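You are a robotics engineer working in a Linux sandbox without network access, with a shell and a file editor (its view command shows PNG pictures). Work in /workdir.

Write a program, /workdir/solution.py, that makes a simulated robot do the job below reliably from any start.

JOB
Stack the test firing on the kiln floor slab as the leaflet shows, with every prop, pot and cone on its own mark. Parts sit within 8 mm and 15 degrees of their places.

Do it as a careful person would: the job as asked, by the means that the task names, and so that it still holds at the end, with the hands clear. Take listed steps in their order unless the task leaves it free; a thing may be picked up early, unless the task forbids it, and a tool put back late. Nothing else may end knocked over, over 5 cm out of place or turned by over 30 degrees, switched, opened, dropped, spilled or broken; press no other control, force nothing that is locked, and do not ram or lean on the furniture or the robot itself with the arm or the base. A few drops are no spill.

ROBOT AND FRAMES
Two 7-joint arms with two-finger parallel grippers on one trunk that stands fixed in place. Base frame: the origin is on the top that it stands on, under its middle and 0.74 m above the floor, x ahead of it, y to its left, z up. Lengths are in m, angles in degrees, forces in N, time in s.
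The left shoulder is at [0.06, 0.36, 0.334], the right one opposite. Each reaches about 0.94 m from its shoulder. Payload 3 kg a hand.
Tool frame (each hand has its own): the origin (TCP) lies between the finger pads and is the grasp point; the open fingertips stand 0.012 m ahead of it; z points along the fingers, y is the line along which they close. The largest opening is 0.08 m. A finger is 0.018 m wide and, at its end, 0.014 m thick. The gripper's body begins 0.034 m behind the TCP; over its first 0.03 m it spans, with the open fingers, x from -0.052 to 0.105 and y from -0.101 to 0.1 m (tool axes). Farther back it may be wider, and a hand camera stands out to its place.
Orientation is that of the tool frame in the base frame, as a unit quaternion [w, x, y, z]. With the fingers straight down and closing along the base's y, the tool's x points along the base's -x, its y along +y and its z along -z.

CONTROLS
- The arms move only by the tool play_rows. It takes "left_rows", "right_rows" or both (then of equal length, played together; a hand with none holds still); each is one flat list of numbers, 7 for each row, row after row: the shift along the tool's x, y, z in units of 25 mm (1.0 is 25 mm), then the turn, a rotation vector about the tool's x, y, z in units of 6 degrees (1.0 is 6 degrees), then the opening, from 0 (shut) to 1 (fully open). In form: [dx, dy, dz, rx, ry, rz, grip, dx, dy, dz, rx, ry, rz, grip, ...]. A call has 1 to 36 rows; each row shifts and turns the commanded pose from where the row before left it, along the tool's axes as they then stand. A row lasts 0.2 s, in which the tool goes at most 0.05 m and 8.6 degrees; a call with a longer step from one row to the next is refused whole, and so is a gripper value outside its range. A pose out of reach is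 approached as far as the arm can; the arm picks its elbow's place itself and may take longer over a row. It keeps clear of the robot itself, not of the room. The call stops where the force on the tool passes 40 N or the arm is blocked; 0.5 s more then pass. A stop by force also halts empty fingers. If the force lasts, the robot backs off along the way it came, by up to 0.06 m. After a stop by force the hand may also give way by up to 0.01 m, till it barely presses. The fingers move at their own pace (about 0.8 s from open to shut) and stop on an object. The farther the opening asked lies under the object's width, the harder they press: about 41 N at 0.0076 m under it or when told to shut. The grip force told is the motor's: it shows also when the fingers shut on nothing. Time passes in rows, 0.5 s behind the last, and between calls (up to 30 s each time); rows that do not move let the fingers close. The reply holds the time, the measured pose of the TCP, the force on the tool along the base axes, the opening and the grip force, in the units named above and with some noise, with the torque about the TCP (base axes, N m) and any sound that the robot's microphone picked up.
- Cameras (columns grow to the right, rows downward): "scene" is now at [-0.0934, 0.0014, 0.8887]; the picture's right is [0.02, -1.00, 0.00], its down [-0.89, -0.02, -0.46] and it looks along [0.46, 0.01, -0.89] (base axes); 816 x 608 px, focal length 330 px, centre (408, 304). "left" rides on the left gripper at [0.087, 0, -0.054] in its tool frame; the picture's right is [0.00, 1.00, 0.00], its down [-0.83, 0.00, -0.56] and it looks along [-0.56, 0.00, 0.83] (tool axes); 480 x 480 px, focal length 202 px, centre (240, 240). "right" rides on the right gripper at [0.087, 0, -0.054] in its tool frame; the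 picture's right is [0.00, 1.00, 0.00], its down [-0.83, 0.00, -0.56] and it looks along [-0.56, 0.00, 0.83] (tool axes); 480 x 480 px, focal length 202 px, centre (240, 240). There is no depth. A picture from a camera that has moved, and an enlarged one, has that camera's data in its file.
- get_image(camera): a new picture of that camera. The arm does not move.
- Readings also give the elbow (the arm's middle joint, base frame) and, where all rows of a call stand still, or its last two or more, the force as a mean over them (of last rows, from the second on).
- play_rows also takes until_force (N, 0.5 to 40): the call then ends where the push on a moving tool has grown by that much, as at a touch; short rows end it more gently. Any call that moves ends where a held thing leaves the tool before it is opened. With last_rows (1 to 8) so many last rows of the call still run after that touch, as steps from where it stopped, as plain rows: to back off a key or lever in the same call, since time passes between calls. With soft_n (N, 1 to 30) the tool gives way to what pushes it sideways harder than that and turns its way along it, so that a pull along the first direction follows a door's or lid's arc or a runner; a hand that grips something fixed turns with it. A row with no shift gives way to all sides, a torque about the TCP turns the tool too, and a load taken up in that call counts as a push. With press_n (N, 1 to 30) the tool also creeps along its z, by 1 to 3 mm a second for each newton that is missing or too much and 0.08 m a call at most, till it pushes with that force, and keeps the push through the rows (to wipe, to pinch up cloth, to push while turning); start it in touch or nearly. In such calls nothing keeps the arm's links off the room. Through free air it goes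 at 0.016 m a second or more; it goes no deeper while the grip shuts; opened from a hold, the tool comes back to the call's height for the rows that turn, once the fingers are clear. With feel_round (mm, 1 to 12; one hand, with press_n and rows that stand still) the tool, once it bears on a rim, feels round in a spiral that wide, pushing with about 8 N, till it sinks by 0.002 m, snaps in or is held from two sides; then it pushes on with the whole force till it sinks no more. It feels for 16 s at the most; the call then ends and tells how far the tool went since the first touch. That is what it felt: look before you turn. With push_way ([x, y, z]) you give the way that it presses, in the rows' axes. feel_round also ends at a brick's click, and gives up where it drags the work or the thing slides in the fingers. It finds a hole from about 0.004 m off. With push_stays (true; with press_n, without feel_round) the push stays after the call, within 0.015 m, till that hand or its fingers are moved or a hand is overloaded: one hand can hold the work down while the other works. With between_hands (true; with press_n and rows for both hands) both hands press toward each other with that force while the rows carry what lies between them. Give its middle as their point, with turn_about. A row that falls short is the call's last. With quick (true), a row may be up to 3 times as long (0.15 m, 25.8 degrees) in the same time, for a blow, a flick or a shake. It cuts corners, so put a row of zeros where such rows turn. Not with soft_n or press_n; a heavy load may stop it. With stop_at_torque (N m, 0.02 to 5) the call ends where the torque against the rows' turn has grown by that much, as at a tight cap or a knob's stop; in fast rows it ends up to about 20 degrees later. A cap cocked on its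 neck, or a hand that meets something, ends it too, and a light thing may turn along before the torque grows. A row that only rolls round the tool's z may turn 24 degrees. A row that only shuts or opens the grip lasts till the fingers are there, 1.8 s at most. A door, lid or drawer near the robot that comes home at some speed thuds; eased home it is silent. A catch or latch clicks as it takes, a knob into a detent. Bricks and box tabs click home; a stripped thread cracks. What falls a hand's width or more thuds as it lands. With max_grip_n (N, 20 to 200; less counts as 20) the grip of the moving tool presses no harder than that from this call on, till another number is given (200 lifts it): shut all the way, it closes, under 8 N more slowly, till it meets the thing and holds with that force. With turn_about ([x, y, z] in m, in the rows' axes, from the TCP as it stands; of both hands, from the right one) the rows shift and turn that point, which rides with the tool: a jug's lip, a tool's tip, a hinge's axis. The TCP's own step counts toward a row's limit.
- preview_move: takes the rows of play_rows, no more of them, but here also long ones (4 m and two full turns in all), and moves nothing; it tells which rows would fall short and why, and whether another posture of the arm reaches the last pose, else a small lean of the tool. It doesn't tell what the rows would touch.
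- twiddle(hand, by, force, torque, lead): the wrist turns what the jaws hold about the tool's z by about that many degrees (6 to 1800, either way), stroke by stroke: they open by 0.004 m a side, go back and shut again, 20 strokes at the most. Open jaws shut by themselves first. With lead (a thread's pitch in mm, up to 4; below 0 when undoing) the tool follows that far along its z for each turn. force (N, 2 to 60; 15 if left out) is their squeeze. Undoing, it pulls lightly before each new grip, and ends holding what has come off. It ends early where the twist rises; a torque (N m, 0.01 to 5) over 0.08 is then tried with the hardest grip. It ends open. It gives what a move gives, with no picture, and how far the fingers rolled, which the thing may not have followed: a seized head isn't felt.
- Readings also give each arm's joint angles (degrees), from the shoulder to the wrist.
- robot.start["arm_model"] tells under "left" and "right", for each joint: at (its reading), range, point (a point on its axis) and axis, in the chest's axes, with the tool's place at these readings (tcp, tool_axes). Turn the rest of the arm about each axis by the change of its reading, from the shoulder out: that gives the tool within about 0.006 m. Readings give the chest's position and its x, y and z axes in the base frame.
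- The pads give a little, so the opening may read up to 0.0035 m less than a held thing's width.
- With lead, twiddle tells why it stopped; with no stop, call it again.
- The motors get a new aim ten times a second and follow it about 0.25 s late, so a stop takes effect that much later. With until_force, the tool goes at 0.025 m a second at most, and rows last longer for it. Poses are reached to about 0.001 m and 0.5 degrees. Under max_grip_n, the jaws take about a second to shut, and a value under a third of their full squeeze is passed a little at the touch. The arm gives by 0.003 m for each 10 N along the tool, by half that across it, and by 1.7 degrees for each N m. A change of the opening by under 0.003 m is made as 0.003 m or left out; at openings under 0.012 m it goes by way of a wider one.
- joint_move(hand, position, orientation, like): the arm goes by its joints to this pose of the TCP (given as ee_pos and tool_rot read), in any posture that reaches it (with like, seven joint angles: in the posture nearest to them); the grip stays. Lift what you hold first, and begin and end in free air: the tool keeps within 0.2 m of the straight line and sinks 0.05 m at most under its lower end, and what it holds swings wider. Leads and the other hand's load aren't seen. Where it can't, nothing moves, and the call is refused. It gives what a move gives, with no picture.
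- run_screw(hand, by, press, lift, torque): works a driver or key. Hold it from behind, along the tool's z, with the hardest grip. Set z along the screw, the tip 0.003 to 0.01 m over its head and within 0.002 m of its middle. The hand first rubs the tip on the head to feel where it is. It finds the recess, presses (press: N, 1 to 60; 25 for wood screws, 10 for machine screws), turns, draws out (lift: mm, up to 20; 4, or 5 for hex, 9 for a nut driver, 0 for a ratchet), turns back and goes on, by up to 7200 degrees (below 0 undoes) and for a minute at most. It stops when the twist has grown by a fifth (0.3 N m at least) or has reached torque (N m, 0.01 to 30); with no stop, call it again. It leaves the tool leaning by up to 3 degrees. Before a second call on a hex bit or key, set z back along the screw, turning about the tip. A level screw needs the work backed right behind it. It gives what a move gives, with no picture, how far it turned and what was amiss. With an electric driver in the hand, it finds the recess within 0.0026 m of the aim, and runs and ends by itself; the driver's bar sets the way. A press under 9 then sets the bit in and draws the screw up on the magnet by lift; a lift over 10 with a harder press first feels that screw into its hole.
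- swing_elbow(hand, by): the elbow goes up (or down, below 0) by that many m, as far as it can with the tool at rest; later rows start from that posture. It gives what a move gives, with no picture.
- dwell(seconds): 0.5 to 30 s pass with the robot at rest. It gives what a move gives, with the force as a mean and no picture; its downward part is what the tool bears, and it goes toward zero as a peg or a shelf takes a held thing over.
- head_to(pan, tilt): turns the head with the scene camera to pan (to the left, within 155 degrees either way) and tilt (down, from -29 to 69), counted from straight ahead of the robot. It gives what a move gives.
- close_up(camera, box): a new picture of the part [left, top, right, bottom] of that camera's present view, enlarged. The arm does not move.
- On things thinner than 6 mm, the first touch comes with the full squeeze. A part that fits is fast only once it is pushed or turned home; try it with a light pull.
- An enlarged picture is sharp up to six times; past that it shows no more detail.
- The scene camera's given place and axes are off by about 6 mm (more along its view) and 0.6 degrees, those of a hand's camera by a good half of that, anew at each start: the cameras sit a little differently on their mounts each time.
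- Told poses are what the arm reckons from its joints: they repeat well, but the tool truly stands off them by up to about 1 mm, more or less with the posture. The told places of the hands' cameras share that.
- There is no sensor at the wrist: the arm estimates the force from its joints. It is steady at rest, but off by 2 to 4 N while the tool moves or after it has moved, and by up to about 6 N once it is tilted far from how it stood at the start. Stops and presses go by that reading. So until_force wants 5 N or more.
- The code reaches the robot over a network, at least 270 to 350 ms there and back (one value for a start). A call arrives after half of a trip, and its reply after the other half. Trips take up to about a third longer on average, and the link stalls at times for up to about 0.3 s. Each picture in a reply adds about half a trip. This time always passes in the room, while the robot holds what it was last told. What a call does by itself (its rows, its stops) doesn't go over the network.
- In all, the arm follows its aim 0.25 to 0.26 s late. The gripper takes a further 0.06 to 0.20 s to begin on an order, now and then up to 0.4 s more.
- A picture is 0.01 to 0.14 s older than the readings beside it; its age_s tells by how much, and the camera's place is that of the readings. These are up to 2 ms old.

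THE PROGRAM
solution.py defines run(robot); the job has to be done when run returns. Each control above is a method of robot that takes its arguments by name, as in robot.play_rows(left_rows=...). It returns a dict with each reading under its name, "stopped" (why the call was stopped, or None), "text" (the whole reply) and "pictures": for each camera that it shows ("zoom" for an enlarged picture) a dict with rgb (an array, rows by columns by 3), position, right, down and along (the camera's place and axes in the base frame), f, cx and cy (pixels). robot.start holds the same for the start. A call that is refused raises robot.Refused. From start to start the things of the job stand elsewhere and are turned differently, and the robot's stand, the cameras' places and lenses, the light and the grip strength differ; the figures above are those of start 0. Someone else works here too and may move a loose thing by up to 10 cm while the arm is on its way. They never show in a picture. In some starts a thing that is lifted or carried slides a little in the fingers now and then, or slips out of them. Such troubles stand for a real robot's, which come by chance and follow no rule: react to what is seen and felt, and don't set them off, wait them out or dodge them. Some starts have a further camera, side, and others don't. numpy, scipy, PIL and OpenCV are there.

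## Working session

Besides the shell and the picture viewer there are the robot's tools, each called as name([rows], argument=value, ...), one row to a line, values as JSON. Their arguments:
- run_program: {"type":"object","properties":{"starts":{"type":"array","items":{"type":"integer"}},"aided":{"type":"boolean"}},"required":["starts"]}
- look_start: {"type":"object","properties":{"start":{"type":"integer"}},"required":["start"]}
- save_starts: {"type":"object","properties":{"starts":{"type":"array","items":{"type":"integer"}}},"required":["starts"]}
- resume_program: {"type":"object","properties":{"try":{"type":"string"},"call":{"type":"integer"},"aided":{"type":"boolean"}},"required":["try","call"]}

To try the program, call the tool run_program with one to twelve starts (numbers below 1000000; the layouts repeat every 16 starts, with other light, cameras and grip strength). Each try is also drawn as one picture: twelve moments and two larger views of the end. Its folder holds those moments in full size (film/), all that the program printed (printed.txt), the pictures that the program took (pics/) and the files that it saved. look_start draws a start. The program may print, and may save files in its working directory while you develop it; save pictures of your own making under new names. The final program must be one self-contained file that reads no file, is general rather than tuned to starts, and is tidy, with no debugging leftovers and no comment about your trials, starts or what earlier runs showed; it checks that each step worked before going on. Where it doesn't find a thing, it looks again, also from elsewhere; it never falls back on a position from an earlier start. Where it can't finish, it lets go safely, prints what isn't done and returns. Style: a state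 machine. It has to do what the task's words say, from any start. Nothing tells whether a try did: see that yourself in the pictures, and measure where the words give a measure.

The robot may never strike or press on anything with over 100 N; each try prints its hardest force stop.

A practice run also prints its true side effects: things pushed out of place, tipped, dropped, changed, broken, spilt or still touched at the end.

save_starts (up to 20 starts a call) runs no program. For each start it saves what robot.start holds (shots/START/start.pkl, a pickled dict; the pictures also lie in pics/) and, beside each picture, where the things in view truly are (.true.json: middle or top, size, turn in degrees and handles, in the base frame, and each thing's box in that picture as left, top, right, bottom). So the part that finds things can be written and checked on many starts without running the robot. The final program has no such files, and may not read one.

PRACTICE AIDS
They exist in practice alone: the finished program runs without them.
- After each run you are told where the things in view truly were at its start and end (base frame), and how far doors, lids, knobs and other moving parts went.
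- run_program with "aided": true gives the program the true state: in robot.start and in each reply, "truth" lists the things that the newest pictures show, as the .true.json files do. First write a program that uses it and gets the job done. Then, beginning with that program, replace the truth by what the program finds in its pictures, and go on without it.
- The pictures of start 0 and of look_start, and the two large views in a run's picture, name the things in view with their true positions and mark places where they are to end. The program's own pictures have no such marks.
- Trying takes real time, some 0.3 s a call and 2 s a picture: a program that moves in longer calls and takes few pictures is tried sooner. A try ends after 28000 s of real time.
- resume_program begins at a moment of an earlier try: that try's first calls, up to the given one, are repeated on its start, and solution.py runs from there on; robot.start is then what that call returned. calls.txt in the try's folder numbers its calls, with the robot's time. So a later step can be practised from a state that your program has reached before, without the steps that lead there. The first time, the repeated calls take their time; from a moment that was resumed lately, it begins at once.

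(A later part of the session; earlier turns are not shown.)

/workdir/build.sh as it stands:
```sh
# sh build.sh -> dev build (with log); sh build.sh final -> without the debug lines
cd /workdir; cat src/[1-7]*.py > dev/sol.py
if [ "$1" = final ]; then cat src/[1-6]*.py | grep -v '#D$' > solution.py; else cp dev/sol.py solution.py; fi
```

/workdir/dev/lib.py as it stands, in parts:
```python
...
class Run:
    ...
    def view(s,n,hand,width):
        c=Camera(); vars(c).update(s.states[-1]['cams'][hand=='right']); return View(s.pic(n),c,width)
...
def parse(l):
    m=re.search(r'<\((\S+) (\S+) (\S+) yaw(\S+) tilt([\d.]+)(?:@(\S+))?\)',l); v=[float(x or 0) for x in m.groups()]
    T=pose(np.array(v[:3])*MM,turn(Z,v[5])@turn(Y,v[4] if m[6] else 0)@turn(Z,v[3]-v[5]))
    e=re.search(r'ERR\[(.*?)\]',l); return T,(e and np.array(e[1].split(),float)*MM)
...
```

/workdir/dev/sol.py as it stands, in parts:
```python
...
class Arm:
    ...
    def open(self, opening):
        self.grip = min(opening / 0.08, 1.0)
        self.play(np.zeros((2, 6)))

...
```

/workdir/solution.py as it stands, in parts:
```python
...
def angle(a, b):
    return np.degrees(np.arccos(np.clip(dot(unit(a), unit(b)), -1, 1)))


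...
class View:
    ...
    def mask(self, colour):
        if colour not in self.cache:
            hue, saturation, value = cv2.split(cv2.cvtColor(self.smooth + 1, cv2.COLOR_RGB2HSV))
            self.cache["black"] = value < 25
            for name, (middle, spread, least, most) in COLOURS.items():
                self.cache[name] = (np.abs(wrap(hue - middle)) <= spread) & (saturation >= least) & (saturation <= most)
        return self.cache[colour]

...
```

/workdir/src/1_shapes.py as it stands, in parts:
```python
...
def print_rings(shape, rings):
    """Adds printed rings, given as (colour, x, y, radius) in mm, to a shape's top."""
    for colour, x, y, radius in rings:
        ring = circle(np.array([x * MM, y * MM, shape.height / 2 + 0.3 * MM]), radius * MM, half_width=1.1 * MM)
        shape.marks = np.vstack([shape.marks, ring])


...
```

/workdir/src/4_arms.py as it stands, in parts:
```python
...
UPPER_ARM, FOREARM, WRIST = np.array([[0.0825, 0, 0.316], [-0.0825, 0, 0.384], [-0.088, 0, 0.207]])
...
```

```bash
cd /workdir && cat src/3_table.py
```

```text
# ---------------------------------------------------------------- the table's contents

LEAFLET_LEAN = 61
BATTEN_TOP = 0.029
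PARTS = ["shelf", "holder", "blue", "green", "red", "yellow", "teal", "pink", "white", "prop", "prop", "prop"]
NAMES = {"slab": "slab", "shelf": "shelf", "holder": "cone holder", "prop": "prop", "blue": "blue beaker", "green": "green vase",
         "red": "red pot", "yellow": "yellow jar", **{colour: colour + " cone" for colour, _ in CONE_HOLES}}
WORKSPACE = Solid(grid((0.0, 0.85), (-0.7, 0.7), (0, 1)))

# An obstacle with a margin below zero is soft, and may be brushed where there is no other way.
Obstacle = namedtuple("Obstacle", "solid skin margin")
Mark = namedtuple("Mark", "kind support x y rise")

# The leaflet's steps, in order.
MARKS = [*(Mark(kind, "slab", x * MM, y * MM, 0) for kind, x, y, _ in SLAB_RINGS),
         Mark("shelf", "slab", 0, 0, SHAPES["prop"].height),
         Mark("holder", "shelf", HOLDER_MARK * MM, 0, 0),
         *(Mark(kind, "holder", 0, y * MM, 1.5 * MM - HOLE_DEPTH) for kind, y in CONE_HOLES),
         *(Mark(kind, "shelf", x * MM, y * MM, 0) for kind, x, y, _ in SHELF_RINGS)]


def worth(sighting):
    return sighting.edges * min(sighting.colour / 0.8, 1) * min(sighting.seen / 0.35, 1)


def best_of(sightings):
    return max(sightings, key=worth, default=Sighting(None, 0.0, 0.0, 0.0))


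def near(frame, reach):
    """The area within reach of a pose."""
    return Solid(padded(frame[None, :3, 3], reach))


def overlap(a, b, margin):
    return a.solid.covers(b.skin, margin).any() or b.solid.covers(a.skin, margin).any()


def rest_rotations(kind):
    """The ways that a part can rest, each at all headings; the proper one comes first."""
    shape = SHAPES[kind]
    if kind in ("slab", "shelf"):
        return [turn(Z, np.arange(0, 360, 8))]
    headings = turn(Z, np.arange(0, 180 if kind == "prop" else 360, 20 if shape.round else 7.5))
    if kind == "holder":
        return [headings @ tipped for tipped in (np.eye(3), *turn(Y, [90, -90, 180]), *turn(X, [90, -90]))]
    ways = [np.eye(3)[None], headings @ turn(Y, 90 - shape.lean)]
    return ways + ([turn(Y, [180])] if shape.foot > -shape.height / 2 else [])


class Thing:
    """Something on the table. Its pose is None while its place is unknown."""

    def __init__(self, kind, frame=None):
        self.kind, self.shape = kind, SHAPES[kind]
        self.put(frame)

    def put(self, frame):
        self.pose = frame
        if frame is not None:
            self.solid, self.skin = Solid(apply(frame, self.shape.hull)), apply(frame, self.shape.skin)

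    def obstacle(self):
        return Obstacle(self.solid, self.skin, 1.5 * MM)

    def tilt(self, frame):
        tilt = angle(frame[:3, 2], Z)
        return min(tilt, 180 - tilt) if self.kind == "prop" else tilt

    def sits_at(self, goal, tolerance=6.5 * MM):
        off = (self.pose - goal)[:3, 3]
        askew = 0 if self.shape.round else angle(self.pose[:3, 0], goal[:3, 0])
        return length(off[:2]) < tolerance and abs(off[2]) < 4 * MM and askew < tolerance / MM and self.tilt(self.pose) < 10


class Table:
    """What is known about the things on the table, and how it is read from pictures."""

    def __init__(self):
        self.slab = Thing("slab")
        self.parts = [Thing(kind) for kind in PARTS]
        self.shelf, self.holder = self.parts[:2]
        self.boards, self.battens = [], []
        self.leaflet = self.cloth = self.shelf_home = None
        self.vacant = []

    def things(self, *but):
        return [thing for thing in (self.slab, *self.boards, *self.parts) if thing.pose is not None and thing not in but]

    def loose(self, *but):
        return [thing for thing in self.parts if thing.pose is not None and thing not in but]

    def missing(self):
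        return [thing for thing in (self.slab, *self.parts) if thing.pose is None]

    def obstacles(self, *but):
        fixed = [self.leaflet, self.cloth, *self.battens]
        return [thing.obstacle() for thing in self.things(*but)] + [one for one in fixed if one]

    def blockers(self, *but):
        return [obstacle.solid for obstacle in self.obstacles(*but)]

    def support(self, mark):
        return getattr(self, mark.support)

    def goal(self, mark):
        support = self.support(mark)
        height = (support.shape.height + SHAPES[mark.kind].height) / 2 + mark.rise
        return levelled(support.pose @ pose([mark.x, mark.y, height]))

    def holder_of(self, mark):
        """The part that sits on a mark, if any."""
        if self.support(mark).pose is None:
            return None
        return next((part for part in self.loose() if part.kind == mark.kind and part.sits_at(self.goal(mark))), None)

    def open_marks(self):
        return [mark for mark in MARKS if not self.holder_of(mark)]

    def seated(self):
        return list(filter(None, map(self.holder_of, MARKS)))

    def spares(self, mark):
        """The parts that could go on a mark, the nearest first."""
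        parts = [part for part in self.loose(*self.seated()) if part.kind == mark.kind]
        return sorted(parts, key=lambda part: distance(part.pose, self.goal(mark)))

    def topmost(self, thing):
        """The thing itself, or the highest of what lies on it."""
        above = [other for other in self.loose(thing)
                 if other.solid.low[2] > thing.solid.low[2] + 2 * MM and overlap(thing, other, -5 * MM)]
        return self.topmost(above[-1]) if above else thing

    def strays(self):
        """The parts that are on or against the slab, but not on their marks."""
        return [part for part in self.loose(*self.seated()) if overlap(self.slab, part, 1 * MM)]

    def riders(self, support):
        """A support and all that is stacked on it."""
        return [thing for thing in self.things(*self.boards)
                if thing.pose[2, 3] >= support.pose[2, 3] and support.solid.covers(thing.pose[None, :3, 3])[0]]

    def exposed(self, things):
        """Those of the things that aren't seated in the shade under the shelf."""
        roofed = self.shelf in self.riders(self.slab)
        covered = [self.holder_of(mark) for mark in MARKS[:len(SLAB_RINGS)] if roofed]
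        return [thing for thing in things if thing not in covered]

    def level(self, points, *but):
        """The height of the highest flat support under each point."""
        flats = [(thing.solid, thing.pose[2, 3] + thing.shape.height / 2 - HOLE_DEPTH * (thing is self.holder))
                 for thing in self.things(*but) if not thing.shape.round and thing.tilt(thing.pose) < 3]
        if self.shelf in but and self.battens:
            flats.append((near(self.shelf_home, 0.06), BATTEN_TOP))
            flats += [(near(self.slab.pose, 0.06), part.solid.high[2]) for part in self.seated() if part.kind == "prop"]
        levels = np.zeros(len(points))
        for solid, top in flats:
            levels = np.maximum(levels, top * (solid.covers(points) & (points[:, 2] > top - 0.012)))
        return levels

    def places(self, area, gap, *but):
        points = grid(spaced(area.low[0], area.high[0], gap), spaced(area.low[1], area.high[1], gap), [1.0])
        points = points[area.covers(points, 1 * MM)]
        return np.c_[points[:, :2], self.level(points, *but)]

    def settle(self, thing, start, view, reach):
        """Fits a thing near a pose, resting on its support unless the picture says otherwise."""
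        shape, blockers = thing.shape, self.blockers(thing)
        freedom = FREE if thing is self.shelf else TIPPING
        free = best_of(fit(shape, start, [view], freedom, blockers, share * reach) for share in (1, 0.5))
        for frame in [levelled(free.pose)] * int(thing.tilt(free.pose) < 12) + [free.pose]:
            points = apply(frame, shape.skin)
            gap = (points[:, 2] - self.level(points - 3 * MM * unit((points - frame[:3, 3]) * [1, 1, 0]), thing)).min()
            ray = frame[:3, 3] - view.eye
            rested = shifted(frame, -ray * gap / min(ray[2], -0.02) * (abs(gap) < 0.012))
            resting = fit(shape, rested, [view], SLIDING, blockers, 2 * MM)
            if worth(resting) > worth(free) - 0.08:
                return resting
        return free

    def examine(self, thing, start, views, reach=5 * MM):
        """Fits a thing in each of the two views that show it best; both must bear it out."""
        skin, blockers = apply(start, thing.shape.skin), self.blockers(thing)
        shares = {view: view.shows(skin, blockers).mean() for view in views}
        showing = sorted((view for view in views if shares[view] > 0.25),
                         key=lambda view: length(view.eye - start[:3, 3]) / view.focal / shares[view])
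        sightings = [self.settle(thing, start, view, reach) for view in showing[:2]]
        if not any(one.seen for one in sightings):
            return Sighting(start, 0.0, 0.0, 0.0)
        edges, colour = np.average([one[1:3] for one in sightings], 0, [one.seen ** 2 for one in sightings])
        return best_of(sightings)._replace(edges=edges, colour=colour)

    def vacancies(self, thing, frame):
        """How often a thing of this kind was looked for at a place in vain."""
        return sum(kind == thing.kind and distance(frame, place) < 0.02 for kind, place in self.vacant)

    def possible(self, thing, frame):
        """Whether a pose is neither inside something else nor a place twice seen to be vacant."""
        solids = [other.solid for other in self.things(thing)] + ([self.leaflet.solid] if self.leaflet else [])
        core = apply(frame, np.vstack([share * thing.shape.skin for share in (0.2, 0.4, 0.6)]))
        return all(solid.gap(core).min() > -2 * MM for solid in solids) and self.vacancies(thing, frame) < 2

    def seek(self, thing, views, area):
        """Searches an area for a thing, standing or fallen, and notes where it is."""
        step = 8 * MM if thing.shape.radius > 0.06 else 3 * MM
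        places, blockers = self.places(area, step, thing), self.blockers(thing)
        best, best_rank = None, 0.4
        for way, rotations in enumerate(rest_rotations(thing.kind)):
            for lead in scan(thing.shape, rotations, places, views, step, blockers):
                sighting = self.examine(thing, lead, views, 1.7 * step)
                merit = worth(sighting) - 0.12 * (way > 0)
                rank = merit - 0.2 * camouflage(thing.shape, sighting.pose, views)
                if merit > 0.5 and rank > best_rank and self.possible(thing, sighting.pose):
                    best, best_rank = sighting.pose, rank
            if best_rank > (0.7 if thing.kind == "white" else 0.55):
                break
        note("seek", thing.kind, best_rank, best, error(thing, best))  #D
        thing.put(best)
        return best is not None

    def track(self, thing, views):
        """Measures a thing again in close views, and searches them if it has moved; forgets it if it is gone."""
        last = thing.pose
        sighting = self.examine(thing, last, views)
        if worth(sighting) < 0.7:
            starts = [shifted(last, 5 * MM * way) for way in (X, -X, Y, -Y, Z, -Z)]
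            sighting = best_of([sighting] + [self.examine(thing, start, views) for start in starts])
        note("track", thing.kind, sighting, (sighting.pose - last)[:3, 3] / MM, error(thing, sighting.pose))  #D
        if worth(sighting) > (0.55 if distance(sighting.pose, last) > 3 * MM else 0.48):
            # A fallen thing's outline may fit in more ways than one, so all of them are compared.
            if thing.tilt(sighting.pose) < 45 or not self.seek(thing, views, near(sighting.pose, 0.012)):
                thing.put(sighting.pose)
        elif not self.seek(thing, views, near(last, 0.13)):
            self.vacant.append((thing.kind, last))
        return thing.pose is not None

    def follow(self, thing, view):
        """Measures a held thing, taking it to have slid straight down unless the picture says otherwise."""
        shape, blockers = thing.shape, self.blockers(thing)
        axes = turn(Z, heading(view.tool[:3, 1]) - 90)
        # A slender thing's outline shows neither its lean toward the camera nor, from straight above, its height.
        slender = shape.radius < 0.01
        blind = slender and angle(view.eye - thing.pose[:3, 3], Z) < 18
        sunk = fit(shape, thing.pose, [view], HOVERING if blind else SINKING, blockers, 3 * MM, axes)
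        if (sunk.edges < 0.8 or slender) and not blind:
            sunk = best_of([sunk] + [fit(shape, shifted(thing.pose, -by * MM * Z), [view], SINKING, blockers, 3 * MM, axes)
                                     for by in (-4, 4, 8, 12, 16, 20, 24)])
        starts = [sunk.pose] + [pose(sunk.pose[:3, 3] + axes @ [x, 0, z] * MM, turn(axes[:, 1], tip) @ sunk.pose[:3, :3])
                                for x, z, tip in grid((-4, 4), (-5, 0, 5), (-35, -15, 0, 15, 35)) if sunk.edges < 0.75]
        free = best_of(fit(shape, start, [view], FREE, blockers) for start in starts if not slender)
        best = free if worth(free) > worth(sunk) + 0.08 else sunk
        note("follow", thing.kind, best, "FREE" * (best is free), worth(free) - worth(sunk), (best.pose - thing.pose)[:3, 3] @ axes / MM, error(thing, best.pose))  #D
        if worth(best) > 0.4:
            thing.put(best.pose)
        return worth(best) > 0.4

    def review(self, things, views, within=1.0):
        """Of the things that should be in full view from within this distance, those that don't seem to be in their places."""
        doubtful = []
        for thing in things:
            close = [view for view in views if distance(view.frame, thing.pose) < within]
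            sighting = self.examine(thing, thing.pose, close)
            if sighting.seen < 0.7:
                continue
            moved = distance(sighting.pose, thing.pose) > 0.012 * min(distance(view.frame, thing.pose) for view in close)
            if moved or worth(sighting) < 0.6: note("review", thing.kind, sighting, distance(sighting.pose, thing.pose) / MM, "was", error(thing, thing.pose))  #D
            faint = worth(sighting) < (0.55 if moved else 0.42) and not self.vacancies(thing, thing.pose)
            if faint or (moved and worth(sighting) > 0.75):
                doubtful.append(thing)
        return doubtful

    def realign(self, support, view):
        """Corrects a support and what is on it by a new measure; tells whether it may still be in its place."""
        sighting = fit(support.shape, support.pose, [view], SLIDING, self.blockers(support))
        note("realign", support.kind, sighting, (sighting.pose - support.pose)[:3, 3] / MM, error(support, sighting.pose))  #D
        if worth(sighting) > 0.5:
            change = sighting.pose @ inverse(support.pose)
            for thing in self.riders(support):
                thing.put(change @ thing.pose)
        return (worth(sighting) > 0.35 or sighting.seen < 0.4) and support in (self.slab, *self.seated())

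    def find_leaflet(self, views):
        """The leaflet leans back on its stand and faces the slab."""
        shape, lean = SHAPES["leaflet"], turn(Y, LEAFLET_LEAN)
        behind = levelled(self.slab.pose) @ pose([-0.22, 0, shape.rest_height(lean) - self.slab.pose[2, 3]], lean)
        frame, share = silhouette(shape, behind, 0.16, 42, views, GREYNESS)
        note("leaflet", Sighting(frame, share, 0, 0))  #D
        if share > 0.35:
            panel = apply(frame, shape.hull)
            stand = panel * [1, 1, 0] - 0.06 * unit(frame[:3, 2] * [1, 1, 0])
            self.leaflet = Obstacle(Solid(np.vstack([panel, stand])), apply(frame, shape.skin), 8 * MM)
        return self.leaflet is not None

    def find_cloth(self, views):
        """The heap of yellow cloth: what looks like cloth from every side, sloping down to its rim."""
        xs, ys = (spaced(WORKSPACE.low[k], WORKSPACE.high[k], 8 * MM) for k in (0, 1))
        points = grid(xs, ys, np.arange(0.01, 0.115, 0.01))
        yes, no = np.zeros((2, len(points)), bool)
        for view in views:
            index = view.index(points)
            tinted = cv2.morphologyEx(view.mask("cloth").astype(np.uint8), cv2.MORPH_CLOSE, np.ones((9, 9))).ravel()[index] > 0
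            yes |= view.clear[index] & tinted
            no |= view.clear[index] & ~tinted & ~self.leaflet.solid.hides(points, view.eye)
        columns = np.cumprod((yes & ~no).reshape(len(xs), len(ys), -1), axis=2).astype(np.uint8)
        wide = cv2.morphologyEx(columns[..., 0], cv2.MORPH_OPEN, cv2.getStructuringElement(cv2.MORPH_ELLIPSE, (9, 9)))
        count, labels = cv2.connectedComponents(wide)
        if count > 1:
            largest = labels == 1 + np.bincount(labels.ravel())[1:].argmax()
            inward = cv2.distanceTransform(largest.astype(np.uint8), cv2.DIST_L2, 5) * 8 * MM
            heap = points[(columns * largest[..., None] * (1.5 * inward[..., None] + 0.01)).ravel() > points[:, 2]]
            solid = Solid(np.vstack([heap, heap * [1, 1, 0]]))
            self.cloth = Obstacle(solid, solid.corners, -0.025)

    def find_battens(self, views):
        """The shelf is kept on two battens, which it hides."""
        shape, places = self.shelf.shape, self.places(WORKSPACE, 8 * MM) * [1, 1, 0] + Z * BATTEN_TOP
        best = best_of(self.examine(self.shelf, fit(shape, lead, views, SLIDING, self.blockers(), 0.012).pose, views)
                       for lead in scan(shape, rest_rotations("shelf")[0], places, views, 8 * MM, count=3))
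        note("battens", best)  #D
        if worth(best) > 0.5:
            self.shelf_home = pose([*best.pose[:2, 3], BATTEN_TOP + self.shelf.shape.height / 2], levelled(best.pose)[:3, :3])
            self.shelf.put(self.shelf_home)
            self.battens = [Thing("batten", self.shelf_home @ pose([0, y, -0.014])).obstacle() for y in (-0.03, 0.03)]

    def find_board(self, views, around, reach):
        """A board is told from the table's planks by being lighter than what lies around it."""
        shape = SHAPES["board"]
        start = pose([*around[:2, 3], shape.height / 2])
        frame, share = silhouette(shape, start, reach, 90, views, LIGHTNESS, [board.pose for board in self.boards])
        sighting = fit(shape, frame, views, SLIDING, self.blockers())
        note("board", share, sighting)  #D
        if share * (0.3 + sighting.edges) > 0.45:
            self.boards.append(Thing("board", sighting.pose))

    def take_stock(self, views, everywhere):
        """Brings the places of all things up to date from views of the whole table."""
        seated = self.seated()
        for thing in self.review(self.loose(*seated) if seated else self.things(*self.boards), views):
            thing.put(None)
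        if self.slab.pose is None and not self.seek(self.slab, views, WORKSPACE):
            return
        if not self.battens:
            self.find_battens(views)
        if self.battens and not self.boards:
            self.find_board(views, self.shelf_home, 0.09)
        if len(self.boards) < 2:
            self.find_board(views, self.slab.pose, 0.42)
        busy = Solid(padded(np.vstack([solid.corners for solid in self.blockers()]), 0.11))
        for thing in self.missing():
            self.seek(thing, views, WORKSPACE if everywhere else busy)
```

```bash
cd /workdir && cat src/4_arms.py src/5_planner.py
```

```text
# ---------------------------------------------------------------- arms

DOWN = np.diag([-1.0, 1.0, -1.0])
UPPER_ARM, FOREARM, WRIST = np.array([[0.0825, 0, 0.316], [-0.0825, 0, 0.384], [-0.088, 0, 0.207]])
# The joints are kept in these ranges, clear of their stops and of the stretched elbow and wrist.
JOINT_LOW, JOINT_HIGH = np.array([[-110, -80, -90, 45, -150, 14, -200], [110, 88, 90, 167, 150, 168, 110]], float)
HAND_FOCAL, HAND_PIXELS = 202, 480
PARKING = (0.535, 0.5, 0.42)

Hand = namedtuple("Hand", "body fingers skin")


class Setback(Exception):
    """A step did not work out; the job recovers from it and tries again."""


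@lru_cache(maxsize=None)
def hand_model(opening_mm):
    """The gripper in its tool frame, each part drawn out backward over the way it comes in."""
    def part(points):
        return Solid(np.vstack([points, points - [0, 0, 65]]) * MM)

    def across(section, half):
        return part(np.array([[x, y, z] for x, z in section for y in (-half, half)], float))

    body = [across([(-21, -34), (21, -34), (-32, -100), (32, -100)], 102),
            across([(99, -53), (115, -73), (76, -68), (25, -90)], 17),
            across([(-55, -49), (-20, -49)], 17),
            across([(-48, -100), (48, -100)], 48)]
    fingers = [Solid(np.array([[x, side * (opening_mm / 2 + y), z] for y, z in section for x in (-9, 9)]) * MM)
               for side in (-1, 1) for section in ([(0, 12), (14.5, 12), (14.5, -34), (0, -34)],
                                                   [(14.5, -6), (26.5, -25), (26.5, -34), (10, -34)])]
    skin = np.vstack([solid.ribs(0.01) for solid in fingers] + [solid.ribs(0.025) for solid in body])
    return Hand(body, fingers, skin)


class Link:
    """The robot and its latest readings."""

    def __init__(self, robot):
        self.robot, self.readings = robot, dict(robot.start)

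    def call(self, control, **arguments):
        try:
            reply = getattr(self.robot, control)(**arguments)
        except self.robot.Refused as refusal:
            raise Setback(f"{control} was refused ({refusal})") from refusal
        self.readings.update(reply)
        return reply


class Arm:
    """One arm with its gripper and camera."""

    def __init__(self, link, name):
        self.link, self.name = link, name
        self.side = 1 if name == "left" else -1
        self.signs = np.where(np.arange(7) % 2, 1, -self.side)
        self.shoulder = np.add(link.readings["chest position"], link.readings["arm_model"][name]["point"][0])
        self.camera = Camera()
        self.offsets = []
        self.grip = 1.0

    @property
    def tool(self):
        w, *vector = self.link.readings[self.name + "_tool_rot"]
        return pose(self.link.readings[self.name + "_ee_pos"], Rotation.from_quat([*vector, w]).as_matrix())

    @property
    def joints(self):
        return np.array(self.link.readings[self.name + "_joint angles"])

    @property
    def width(self):
        return self.link.readings[self.name + "_width"]

    def is_at(self, target):
        return length(apply(self.tool - target, 0.1 * np.eye(3))).max() < 4 * MM

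    def forward(self, joints):
        """The elbow's and the wrist's place and the tool's pose at these joint angles."""
        turns = [turn(Y if k % 2 else Z, joints[..., k] * self.signs[k]) for k in range(7)]
        upper = turns[0] @ turns[1] @ turns[2]
        hand = upper @ turns[3] @ turns[4] @ turns[5]
        elbow = self.shoulder + upper @ UPPER_ARM
        wrist = elbow + upper @ turns[3] @ FOREARM
        return elbow, wrist, pose(wrist + hand @ WRIST, hand @ turns[6])

    def posture(self, tools):
        """The joint angles for these tool poses, with the elbow straight up."""
        along, closing = tools[..., :3, 2], tools[..., :3, 1]
        flange = tools[..., :3, 3] - WRIST[2] * along - self.shoulder
        upper, fore = length(UPPER_ARM), length(FOREARM)
        forearm = unit(flange * [1, 1, 0]) - 0.3 * Z
        for _ in range(8):
            wrist = flange + WRIST[0] * unit(forearm - dot(forearm, along)[..., None] * along)
            span = np.clip(length(wrist), fore - upper + MM, fore + upper - MM)
            lean = angle(wrist, Z) - angle(UPPER_ARM, Z) - np.degrees(np.arccos((upper ** 2 + span ** 2 - fore ** 2) / (2 * upper * span)))
            bend = angle(UPPER_ARM, FOREARM) + np.degrees(np.arccos((span ** 2 - upper ** 2 - fore ** 2) / (2 * upper * fore)))
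            axes = turn(Z, heading(wrist)) @ turn(Y, lean + bend)
            forearm = axes[..., 2]
        hinge = unit(np.cross(forearm, along))
        twist = np.degrees(np.arctan2(-dot(hinge, axes[..., 0]), dot(hinge, axes[..., 1])))
        roll = np.degrees(np.arctan2(-dot(closing, np.cross(hinge, along)), dot(closing, hinge)))
        joints = np.stack([heading(wrist), lean, 0 * lean, bend, twist, angle(forearm, along), roll], -1) * self.signs
        return wrap(joints, (JOINT_LOW + JOINT_HIGH) / 2)

    def strain(self, joints, tools):
        """A cost that grows near the ends of the joints' ranges; infinite where the pose isn't reached."""
        spare = np.minimum(joints - JOINT_LOW, JOINT_HIGH - joints)
        reached = (spare > 0).all(-1) & (distance(self.forward(joints)[2], tools) < 2 * MM)
        return np.where(reached, 0.3 * (np.clip(1 - spare / 15, 0, 1) ** 2).sum(-1), np.inf)

    @cached_property
    def column(self):
        solid = Solid(np.vstack([circle(self.shoulder * [1, 1, share], 0.085)[::6, :3] for share in (0, 1.2)]))
        return Obstacle(solid, solid.corners, 0.02)

    def station(self, place):
        """The pose at a place, mirrored for the right arm, in which the camera overlooks the table."""
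        return pose(np.multiply(place, (1, self.side, 1)), DOWN @ turn(Y, 20))

    @cached_property
    def parked(self):
        """This arm, when parked, as obstacles for the other."""
        elbow, wrist, tool = self.forward(self.posture(self.station(PARKING)))
        solids = [Solid(padded(np.array(ends), 0.08)) for ends in ((self.shoulder, elbow), (elbow, wrist))]
        solids.append(Solid(np.vstack([apply(tool, hand_model(80).skin), padded(wrist[None], 0.08)])))
        return [Obstacle(solid, solid.corners, 0.03) for solid in solids] + [self.column]

    def crowding(self, joints, tools, opening, obstacles, load=np.empty((0, 3))):
        """For each posture, a cost that grows near the table and the obstacles; infinite within their margins."""
        hand = hand_model(round(opening / MM))
        points = apply(tools, np.vstack([hand.skin, load]))
        low, high = points.min(1), points.max(1)
        elbow, wrist, _ = self.forward(joints)
        flange = tools[:, :3, 3] - WRIST[2] * tools[:, :3, 2]
        links = np.concatenate([np.linspace(elbow, wrist, 9, axis=1), np.linspace(wrist, flange, 3, axis=1)], 1)
        rooms = [low[:, 2] - 1.5 * MM]
        for solid, skin, margin in obstacles:
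            room = solid.gap(links).min(1) - 0.08
            limit = max(margin, 0) + 0.02
            close = ((low < solid.high + limit) & (high > solid.low - limit)).all(1)
            if close.any():
                local = apply(inverse(tools[close]), skin)
                room[close] = np.min([room[close], solid.least_gap(points[close], limit)]
                                     + [part.least_gap(local, limit) for part in hand.body + hand.fingers], 0)
            rooms.append(room - margin)
        rooms, softness = np.transpose(rooms), np.minimum([0] + [one.margin for one in obstacles], 0)
        return np.where(rooms > 0, 1.5 * np.maximum(1 - (rooms + softness) / 0.015, 0) ** 2, np.inf).sum(1)

    def play(self, steps, **options):
        rows = [float(value) for step in steps for value in (*step, self.grip)]
        return self.link.call("play_rows", **{self.name + "_rows": rows}, **options)["stopped"]

    def open(self, opening):
        self.grip = min(opening / 0.08, 1.0)
        self.play(np.zeros((2, 6)))

    def shut(self, force):
        self.grip = 0.0
        self.play(np.zeros((2, 6)), max_grip_n=force)

    def glide(self, target, step=0.015, **options):
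        """Moves the tool straight to a pose, by so much in each row; tells whether it got there."""
        change = inverse(self.tool) @ target
        spin = Rotation.from_matrix(change[:3, :3]).as_rotvec(degrees=True)
        count = int(np.clip(np.ceil(max(length(change[:3, 3]) / step, length(spin) / 4)), 1, 34))
        shifts = turn(unit(spin), -length(spin) * np.arange(count) / count) @ change[:3, 3]
        steps = [[*shift / count / 0.025, *spin / count / 6] for shift in shifts]
        stopped = self.play(steps + [[0] * 6], **options)
        if stopped or distance(self.tool, target) > 1.2 * MM: note("glide", stopped, (self.tool - target)[:3, 3] / MM)  #D
        return not stopped and distance(self.tool, target) < 4 * MM

    def shortfall(self):
        return Setback(self.link.readings["stopped"] or f"the {self.name} hand did not get to its aim")

    def move(self, target, step=0.015):
        if not self.glide(target, step):
            raise self.shortfall()

    def swing_to(self, joints):
        """Moves by the joints, which keeps the elbow where it was planned; if refused, follows the same way by rows."""
        target = self.forward(joints)[2]
        *vector, w = Rotation.from_matrix(target[:3, :3]).as_quat().tolist()
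        try:
            stopped = self.link.call("joint_move", hand=self.name, position=target[:3, 3].tolist(),
                                     orientation=[w, *vector], like=joints.tolist())["stopped"]
        except Setback:
            note("REFUSED", joints, self.joints)  #D
            stopped = not all(map(self.glide, self.forward(spaced(self.joints, joints, 25)[1:])[2]))
        if stopped or np.abs(self.joints - joints).max() > 3: note("swing", stopped, joints, self.joints)  #D
        if stopped or distance(self.tool, target) > 0.01:
            raise self.shortfall()

    def enlarge(self, left, top, size):
        box = [int(left), int(top), int(left + size), int(top + size)]
        picture = self.link.call("close_up", camera=self.name, box=box)["pictures"]["zoom"]
        self.offsets.append((told_pose(picture) @ inverse(CAMERA_ON_TOOL) - self.tool)[:3, 3])
        self.camera.offset = np.median(self.offsets, 0)
        return picture

    def look(self, points):
        """An enlarged view that takes in these points."""
        local = apply(inverse(self.tool @ CAMERA_ON_TOOL @ self.camera.mount), points)
        pixels = np.clip(local[:, :2] / np.maximum(local[:, 2:], 0.01) * HAND_FOCAL + HAND_PIXELS / 2, 0, HAND_PIXELS)
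        size = int(np.clip(np.ptp(pixels, axis=0).max(), HAND_PIXELS / 6, HAND_PIXELS))
        left, top = np.clip((pixels.min(0) + pixels.max(0) - size) / 2, 0, HAND_PIXELS - size).astype(int)
        return View(self.enlarge(left, top, size), self.camera, self.width)

    def overview(self):
        """A wide view in fine detail, put together from four enlargements."""
        self.open(0.08)
        tiles = [self.enlarge(left, top, 160) for top in (0, 156) for left in (82, 238)]
        return View(stitch(tiles), self.camera, self.width)


# ---------------------------------------------------------------- planning

PAD_CENTRE = 3.3 * MM
STAND_OFF = pose(-0.065 * Z)
LIFT = 0.045
HEADINGS = np.arange(0, 360, 15)
PITCHES = (0, -15, 15, -30, 30, -38, 38, -45, 45, -52, 52)
# Heights above the foot, in mm, at which the pads take a round part; the best comes first.
GRIP_HEIGHTS = {"blue": (25, 30, 15), "green": (18.7, 24), "yellow": (21, 26, 14), "red": (32, 35, 17),
                "prop": (43, 17, 50, 10), **{colour: (22.5, 25) for colour, _ in CONE_HOLES}}
# How far the hand may lean when it sets a part on its mark.
MARK_PITCH = {"holder": 15, **{colour: 0 for colour, _ in CONE_HOLES}}

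Grip = namedtuple("Grip", "point closing width opening cost")
Transfer = namedtuple("Transfer", "arm thing grip grasp goal mark pitch cost")
Route = namedtuple("Route", "start joints")


def cheapest(ways):
    return min(filter(None, ways), key=lambda way: way.cost, default=None)


def grips(thing):
    """Where the fingers can take a thing as it lies, in the thing's own frame."""
    shape, up = thing.shape, thing.pose[2, :3]
    spokes = turn(Z, HEADINGS) @ X
    if thing.kind == "shelf":
        # One finger goes into the hole and the other to the rim.
        return [Grip(0.0465 * out + Z * z * MM, sign * out, 0.059, 0.069, cost)
                for out in spokes for sign in (-1, 1) for z, cost in ((-3.3, 0), (6.5, 3))]
    if thing.kind == "holder":
        # The highest grip keeps the fingertips above a board that lies close by.
        flat = [Grip(np.array([0, y, np.copysign(z, up[2] + 0.7)]) * MM, sign * X, 0.028, 0.038, abs(y) / 30 + cost)
                for y in (0, -15, 15, -32, 32) for z, cost in ((3.7, 0), (6.5, 2), (11.8, 4)) for sign in (-1, 1)]
        edgewise = [Grip((y * Y + x * up[0] * X) * MM, sign * Z, 0.016, 0.026, x / 5)
                    for y in (-38, 0, 38) for x in (5, 11, 16) for sign in (-1, 1)]
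        return [grip for grip in flat + edgewise if abs(grip.closing @ up) < 0.6]
    lying = abs(up[2]) < 0.7
    closings = [sign * unit(np.cross(Z, up)) for sign in (-1, 1)] if lying else spokes
    found = []
    for (rank, height), above, play in product(enumerate(GRIP_HEIGHTS[thing.kind]), (0, 4, 8) if lying else (0,), (10, 5)):
        z = height * MM - shape.height / 2
        width = 2 * shape.radius_at(z + np.arange(-8, 9) * MM).max()
        found += [Grip(Z * z + above * MM * unit(up * [1, 1, 0]), closing, width, 2 * shape.radius + play * MM,
                       1.2 * rank + (above / 6) ** 2 + 2 * (play < 10)) for closing in closings]
    return found


def quarter_turns(thing, rotation):
    """How many quarter turns about the fingers' axis it takes to set a thing upright."""
    up = rotation[2]
    if up[2] > 0.7 or (thing.kind == "prop" and up[2] < -0.7):
        return 0
    return 1 if (up[2] > -0.7 if thing.shape.round else abs(up[1]) > 0.7) else 2


def at_rest(thing, rotation):
    """The nearest rotation in which a thing can be put down."""
    up = rotation[2]
    if thing.shape.round and abs(up[2]) < 0.7:
        wanted = unit(up * [1, 1, 0]) + Z * np.tan(np.radians(thing.shape.lean))
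    else:
        axis = 2 if thing.shape.round else np.abs(up).argmax()
        wanted = np.eye(3)[axis] * np.sign(up[axis])
    return swing(rotation @ wanted, Z) @ rotation


class Planner:
    """Chooses grasps, places to put things down, and paths."""

    def __init__(self, table, arms):
        self.table, self.arms = table, arms

    def costs(self, arm, thing, tools, opening):
        """What speaks against each tool pose for taking or leaving a thing; infinite if it can't be used."""
        joints = arm.posture(tools)
        costs = arm.strain(joints, tools)
        for nearby in (tools @ STAND_OFF, shifted(tools, 2 * LIFT * Z)):
            other = arm.posture(nearby)
            costs += arm.strain(other, nearby) + np.where(np.abs(other - joints).max(1) > 45, np.inf, 0)
        usable = np.isfinite(costs) & (tools[:, 2, 2] < -0.3)
        if usable.any():
            obstacles, eyes = self.surroundings(arm, thing), (tools[usable] @ CAMERA_ON_TOOL)[:, :3, 3]
            costs[usable] += (arm.crowding(joints[usable], tools[usable], opening, obstacles)
                              + sum(one.solid.hides(tools[usable, :3, 3], eyes) for one in obstacles))
        return np.where(usable, costs, np.inf)

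    def picks(self, thing):
        """The usable ways to take a thing, cheapest first."""
        found = {}
        options = grips(thing)
        for arm, opening in product(self.arms, {grip.opening for grip in options}):
            choices = list(product([grip for grip in options if grip.opening == opening], PITCHES))
            closing = np.array([grip.closing for grip, _ in choices]) @ thing.pose[:3, :3].T
            up = (thing.pose[:3, :3] @ at_rest(thing, thing.pose[:3, :3]).T)[:, 2] if not quarter_turns(thing, thing.pose) else Z
            sideways = unit(np.cross(closing, -up))
            rotations = np.stack([sideways, closing, np.cross(sideways, closing)], -1) @ turn(Y, [pitch for _, pitch in choices])
            tools = pose(apply(thing.pose, np.array([grip.point for grip, _ in choices])), rotations) @ pose(-PAD_CENTRE * Z)
            skin = apply(inverse(tools), thing.skin)
            clear = np.min([part.least_gap(skin, 0.01) for part in hand_model(0).body], 0) > 2 * MM
            costs = np.full(len(tools), np.inf)
            costs[clear] = self.costs(arm, thing, tools[clear], opening)
            costs += np.abs(arm.posture(tools) - arm.joints).sum(1) / 1000
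            for (grip, pitch), tool, cost in zip(choices, tools, costs):
                cost += grip.cost + (pitch / 30) ** 2
                spun = thing.shape.round and abs(thing.pose[2, 2]) >= 0.7
                key = (arm, pitch, opening, *grip.point, *(() if spun else grip.closing))
                if cost < (found[key].cost if key in found else np.inf):
                    found[key] = Transfer(arm, thing, grip, inverse(thing.pose) @ tool, None, None, pitch, cost)
        return sorted(found.values(), key=lambda pick: pick.cost)

    def releases(self, pick, goals):
        """The usable ways to leave a thing that was taken in this way at one of the goals, cheapest first."""
        costs = pick.cost + self.costs(pick.arm, pick.thing, shifted(goals @ pick.grasp, 2 * MM * Z), pick.grip.opening)
        return [pick._replace(cost=costs[k], goal=goals[k]) for k in np.argsort(costs) if np.isfinite(costs[k])]

    def onto_mark(self, pick, mark):
        """The best way to bring a thing that was taken in this way onto a mark, or None."""
        thing, goal = pick.thing, self.table.goal(mark)
        rotations = turn(Z, HEADINGS) @ at_rest(thing, thing.pose[:3, :3]) if thing.shape.round else goal[None, :3, :3]
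        placed = Thing(thing.kind, goal)
        if any(overlap(placed, other, 1 * MM) for other in self.table.loose(thing, *self.table.seated())):
            return None
        return cheapest(self.releases(pick._replace(mark=mark), pose(goal[:3, 3], rotations)))

    def spots(self, thing, avoid=None):
        """Flat, free places between the things on the table, the roomiest first."""
        table, reach = self.table, max(thing.shape.radius, thing.shape.height / 2)
        solids = [solid for solid in table.blockers(thing) if solid.high[2] > 0.012]
        top = Solid(np.vstack([one.skin for one in (table.slab, *table.boards)] + [table.leaflet.solid.corners]))
        places = table.places(top, 0.02, thing)
        ring = circle(Z, reach + 0.015)[:, :3]
        flat = np.ptp(table.level((places[:, None] + ring).reshape(-1, 3), thing).reshape(len(places), -1), axis=1) < 2 * MM
        room = np.min([solid.gap(places + 5 * MM * Z) for solid in solids], 0)
        handy = np.min([np.abs(length((places - arm.shoulder)[:, :2]) - 0.5) for arm in self.arms], 0)
        usable = flat & (places[:, 2] < 0.012) & (room > reach + 0.02)
        if avoid is not None:
            usable &= length((places - avoid)[:, :2]) > 0.13
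        chosen = []
        for place in places[usable][np.argsort((0.2 * handy - room)[usable])]:
            if len(chosen) < 8 and all(length(place - other) > 0.045 for other in chosen):
                chosen.append(place)
        return np.reshape(chosen, (-1, 3))

    def onto_spots(self, pick, rotation, spots):
        """The usable ways to put a thing down on a free spot, resting as in this rotation."""
        thing = pick.thing
        if thing is self.table.shelf:
            spots = self.table.shelf_home[None, :3, 3] - Z * thing.shape.height / 2
        rotation = at_rest(thing, rotation)
        goals = pose(spots[:, None] + Z * thing.shape.rest_height(rotation), turn(Z, HEADINGS[::2]) @ rotation)
        return self.releases(pick._replace(mark=None), goals.reshape(-1, 4, 4)) if len(spots) else []

    def stagings(self, thing, picks, turns, avoid=None):
        """Unlike ways to a free spot that bring a thing so many quarter turns (0 or 1) nearer to upright."""
        rotation, spots = thing.pose[:3, :3], self.spots(thing, avoid)
        turned = ((pick, rotation @ turn(pick.grip.closing, by)) for pick in picks for by in {90 * turns, -90 * turns})
        ways = (self.onto_spots(pick, after, spots) for pick, after in turned
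                if quarter_turns(thing, after) == quarter_turns(thing, rotation) - turns)
        chosen = []
        for way in sorted((way for some in islice(filter(None, ways), 8) for way in some), key=lambda way: way.cost):
            if all(distance(way.goal, other.goal) > 0.1 or thing.shape.twist(way.goal, other.goal) > 50 for other in chosen):
                chosen.append(way)
        return chosen

    def plan(self, thing, mark, detours=1):
        """The next transfer on a thing's way to a mark: onto it, or to a spot where it can be taken better."""
        picks, start = self.picks(thing), thing.pose
        fallen = quarter_turns(thing, start) > 0
        best = None
        for pick in [] if fallen else picks:
            if abs(pick.pitch) <= MARK_PITCH.get(thing.kind, 30) and (best is None or pick.cost < best.cost):
                best = cheapest([best, self.onto_mark(pick, mark)])

        def with_onward(way, detours_left):
            thing.put(way.goal)
            onward = self.plan(thing, mark, detours_left)
            thing.put(start)
            return onward and way._replace(cost=way.cost + onward.cost)

        for turns in [1] * fallen + [0] * detours:
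            if best is None:
                ways = (with_onward(way, detours - (turns == 0)) for way in self.stagings(thing, picks, turns)[:8])
                best = cheapest(islice(filter(None, ways), 3))
        return best

    def aside(self, thing, avoid):
        """A transfer that takes a thing, or what lies on it, well away from a pose; or None."""
        thing = self.table.topmost(thing)
        return cheapest(self.stagings(thing, self.picks(thing), 0, avoid[:3, 3]))

    def next_transfer(self, mark):
        """What to move next so that a mark is filled: its part, or something that is in the way."""
        table, spares = self.table, self.table.spares(mark)
        strays = [thing for thing in table.strays() if thing is not spares[0]]
        neighbours = sorted(table.loose(spares[0], *table.seated()), key=lambda other: distance(other.pose, spares[0].pose))
        ways = chain((self.aside(thing, table.slab.pose) for thing in strays),
                     (self.plan(thing, mark) if table.topmost(thing) is thing else self.aside(thing, thing.pose) for thing in spares),
                     (self.aside(other, spares[0].pose) for other in neighbours if distance(other.pose, spares[0].pose) < 0.12))
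        return next(filter(None, ways), None)

    def delivery(self, held, origin):
        """The way to leave a thing as it now sits in the hand: at its goal, else on a free spot or where it was."""
        way = self.onto_mark(held, held.mark) if held.mark else cheapest(self.releases(held, held.goal[None]))
        if way:
            return way._replace(goal=way.goal if held.mark else held.goal)
        ways = self.onto_spots(held, held.goal[:3, :3], self.spots(held.thing))
        return cheapest(ways or self.releases(held._replace(mark=None), origin[None]))

    def vantage(self, arm, frame, yaw, pitch, away):
        """A free tool pose, near this yaw from a frame's own, from which the camera sees its origin clear of the fingers."""
        yaws = heading(frame[:3, 0]) + yaw + np.array(sorted(range(-60, 61, 10), key=abs))
        choices = grid((away, away + 0.07), (pitch, pitch / 3), yaws)
        sight = choices[:, :1] * (turn(Y, -12) @ Z) + CAMERA_ON_TOOL[:3, 3]
        tools = pose(frame[:3, 3], turn(Z, choices[:, 2]) @ DOWN @ turn(Y, choices[:, 1])) @ pose(-sight)
        joints = arm.posture(tools)
        free = (arm.strain(joints, tools) < 0.2) & (arm.crowding(joints, tools, 0.08, self.surroundings(arm)) == 0)
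        if not free.any():
            raise Setback(f"the {arm.name} hand has no room to look at the slab")
        return tools[free.argmax()]

    def other(self, arm):
        return self.arms[arm is self.arms[0]]

    def surroundings(self, arm, *but):
        return self.table.obstacles(*but) + self.other(arm).parked + [arm.column]

    def route(self, arm, target, held=None):
        """The lowest clear way to a pose: straight up, across by the joints, and straight down."""
        obstacles = self.surroundings(arm, held)
        load = apply(inverse(arm.tool), np.vstack([held.skin, held.skin - 0.012 * Z])) if held else np.empty((0, 3))
        best, least = None, np.inf
        for floor in (0.0, 0.12, 0.15, 0.18, 0.21, 0.25, 0.3, 0.36, 0.42):
            start, end = (shifted(frame, Z * max(floor - frame[2, 3], 0)) for frame in (arm.tool, target))
            first, last = arm.joints + wrap(arm.posture(start) - arm.posture(arm.tool)), arm.posture(end)
            if not np.isfinite(arm.strain(last, end)):
                continue
            joints = np.linspace(first, last, 2 + int(np.abs(last - first).max() / 5 + distance(start, end) / 0.012))
            cost = arm.crowding(joints, arm.forward(joints)[2], arm.width, obstacles, load).max()
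            if cost < 0.7 * least:
                legs = 1 + int(np.abs(last - first)[:6].max() / 70)
                best, least = Route(start, np.linspace(first, last, legs + 1)[1:]), cost
            if least == 0:
                break
        note("route", arm.name, best and best.start[2, 3], least)  #D
        if best is None:
            raise Setback(f"no clear way was found for the {arm.name} arm")
        return best
```

```bash
cd /workdir && grep -n "track prop" runs/025_start4065/log.txt | cut -c1-150; sed -n 215,240p runs/025_start4015/log.txt | cut -c1-170; python3 - <<EOF
from PIL import Image
import glob
fs=sorted(glob.glob('runs/025_start4065/pics/*_zoom.png'))[-2:]
ims=[Image.open(f).convert('RGB').resize((480,480)) for f in fs]
o=Image.new('RGB',(960,480))
for i,m in enumerate(ims): o.paste(m,(480*i,0))
o.save('dev/end4065.jpg',quality=85)
EOF
```

```text
110:220 c123 p47 track prop <(622.5 41.9 30.0 yaw-0 tilt0.0) e0.85 c1.00 s1.00> [0.3 0.3 -0.0] 
123:246 c139 p53 track prop <(404.7 17.6 48.2 yaw45 tilt0.7) e0.93 c1.00 s1.00> [0.3 1.1 0.2] 
133:258 c147 p56 track prop <(669.4 -263.9 30.0 yaw-0 tilt0.0) e0.84 c1.00 s1.00> [0.3 0.1 0.0] 
148:283 c162 p62 track prop <(494.4 49.7 48.2 yaw0 tilt0.7) e0.91 c1.00 s1.00> [-0.5 -0.6 0.2] 
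153:289 c167 p64 track prop <(625.4 -379.7 30.0 yaw-0 tilt0.0) e0.91 c1.00 s1.00> [0.2 0.3 0.0] 
166:314 c182 p70 track prop <(478.6 -45.5 48.2 yaw30 tilt0.7) e0.95 c1.00 s1.00> [-1.2 -0.3 0.2] 
412 c251 p103 route right 0.42 0.00
417 c252 p103 swing None [-14.3 0.9 0.0 101.9 -4.9 96.6 -14.0] [0.1 0.9 -14.4 102.0 -4.8 96.3 -14.1]
419 c253 p103 glide None [-0.5 -1.3 -0.2]
420 c258 p107 == TAKE_STOCK
420 c258 p107 seek shelf 0.86 (459.3 -237.6 33.0 yaw1 tilt0.0) 
420 c258 p107 == CHOOSE
420 c258 p107 transfer <left shelf cost 0.4 pitch 0 at [46.5 0.0 -3.3] open 69 goal (469.4 -26.4 82.0 yaw6 tilt0.0) MARK>
420 c258 p107 == APPROACH
433 c259 p107 route left 0.42 0.00
437 c263 p109 track shelf <(459.9 -239.8 33.0 yaw0 tilt0.0) e0.91 c0.93 s0.93> [0.6 -2.2 -0.0] 
437 c263 p109 == GRASP
443 c265 p109 width 58.90 59.00
445 c267 p110 follow shelf <(459.6 -240.2 78.5 yaw1 tilt0.1) e0.91 c0.91 s0.62> FREE 0.11 [0.8 0.1 0.5] 
445 c267 p110 == CARRY
445 c267 p110 delivery <left shelf cost 0.4 pitch 0 at [46.5 0.0 -3.3] open 69 goal (469.4 -26.4 82.0 yaw6 tilt0.0) MARK>
445 c267 p110 route left 0.12 0.00
451 c270 p110 == SET_DOWN
451 c271 p111 follow shelf <(469.6 -25.8 126.8 yaw6 tilt0.2) e0.92 c0.91 s0.62>  -0.00 [-0.0 -0.1 -0.2] 
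451 c272 p112 realign slab <(470.2 -28.2 9.0 yaw5 tilt0.0) e0.90 c1.00 s0.22> [0.8 -1.8 -0.0] 
455 c274 p113 follow shelf <(470.6 -28.0 87.1 yaw6 tilt0.4) e0.91 c0.91 s0.62>  -0.00 [0.0 -0.0 0.1] 
457 c275 p113 down [-0.3 -0.2 0.4] [1.5 0.1 -3.7]
461 c277 p113 == CHECK
461 c279 p115 track shelf <(470.3 -28.1 81.7 yaw6 tilt0.2) e0.91 c0.94 s0.94> [0.1 0.1 -0.3] 
461 c279 p115 == CHOOSE
461 c279 p115 transfer <left holder cost 7.8 pitch 15 at [0.0 -15.0 11.8] open 38 goal (516.1 -23.4 93.7 yaw6 tilt0.0) MARK>
461 c279 p115 == APPROACH
```

View /workdir/dev/end4065.jpg

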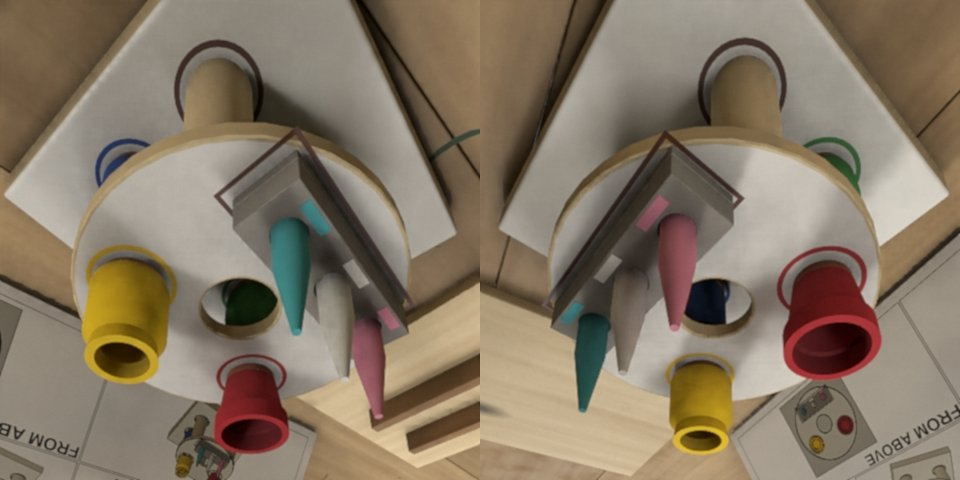

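```bash
cd /workdir && sh build.sh final && cp solution.py dev/final_026.py && wc solution.py && grep -n "note(\|#D\|pickle\|open(\"\|_DEV\|truth\|enter(" solution.py; awk '{ if (length($0)>135) print FILENAME":"FNR": "length($0) }' solution.py; python3 - <<EOF
import ast,collections,builtins
src=open('solution.py').read(); t=ast.parse(src)
defs=set(); uses=collections.Counter()
for n in ast.walk(t):
    if isinstance(n,(ast.FunctionDef,ast.ClassDef)): defs.add(n.name)
    if isinstance(n,ast.Name):
        if isinstance(n.ctx,ast.Store): defs.add(n.id)
        else: uses[n.id]+=1
    if isinstance(n,ast.Attribute):
        if isinstance(n.ctx,ast.Store): defs.add(n.attr)
        else: uses[n.attr]+=1
    if isinstance(n,ast.arg): defs.add(n.arg)
    if isinstance(n,ast.alias): defs.add(n.asname or n.name)
print('unused:',sorted(d for d in defs if not uses[d]))
names={n.id for n in ast.walk(t) if isinstance(n,ast.Name) and isinstance(n.ctx,ast.Load)}
print('undefined:',sorted(n for n in names if n not in defs and not hasattr(builtins,n)))
for f in ast.walk(t):
    if isinstance(f,ast.FunctionDef):
        st={n.id for n in ast.walk(f) if isinstance(n,ast.Name) and isinstance(n.ctx,ast.Store)}|{a.arg for a in ast.walk(f) if isinstance(a,ast.arg)}
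        ld={n.id for n in ast.walk(f) if isinstance(n,ast.Name) and isinstance(n.ctx,ast.Load)}
        u=st-ld-{'_','self'}
        if u: print(f.name,u)
import solution
EOF
```

```text
 1832 11342 93181 solution.py
solution.py:1163: 139
unused: ['_', '__init__', 'approach', 'carry', 'check', 'choose', 'finish', 'inspect', 'recover', 'set_down', 'survey']
undefined: ['refusal', 'setback']
print_rings {'colour'}
```

```bash
cd /workdir && sed -i 's/    for colour, x, y, radius in rings:/    for _, x, y, radius in rings:/' src/1_shapes.py && sed -n 1160,1165p solution.py && python3 - <<EOF
p='src/3_table.py'; s=open(p).read()
old='''            tinted = cv2.morphologyEx(view.mask("cloth").astype(np.uint8), cv2.MORPH_CLOSE, np.ones((9, 9))).ravel()[index] > 0
'''
print(old in s)
EOF
sh build.sh final && cp solution.py dev/final_026.py && python3 -c "import solution"
```

```text
        for _ in range(8):
            wrist = flange + WRIST[0] * unit(forearm - dot(forearm, along)[..., None] * along)
            span = np.clip(length(wrist), fore - upper + MM, fore + upper - MM)
            lean = angle(wrist, Z) - angle(UPPER_ARM, Z) - np.degrees(np.arccos((upper ** 2 + span ** 2 - fore ** 2) / (2 * upper * span)))
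            bend = angle(UPPER_ARM, FOREARM) + np.degrees(np.arccos((span ** 2 - upper ** 2 - fore ** 2) / (2 * upper * fore)))
            axes = turn(Z, heading(wrist)) @ turn(Y, lean + bend)
True
```

```bash
cd /workdir && python3 - <<EOF
p='src/4_arms.py'; s=open(p).read()
old='''            lean = angle(wrist, Z) - angle(UPPER_ARM, Z) - np.degrees(np.arccos((upper ** 2 + span ** 2 - fore ** 2) / (2 * upper * span)))
'''
new='''            corner = np.degrees(np.arccos((upper ** 2 + span ** 2 - fore ** 2) / (2 * upper * span)))
            lean = angle(wrist, Z) - angle(UPPER_ARM, Z) - corner
'''
assert old in s; open(p,'w').write(s.replace(old,new))
EOF
sh build.sh final && cp solution.py dev/final_026.py && python3 -c "import solution" && md5sum solution.py
```

```text
e97a0420bf32c8cabc3a6b54800e6e9a  solution.py
```

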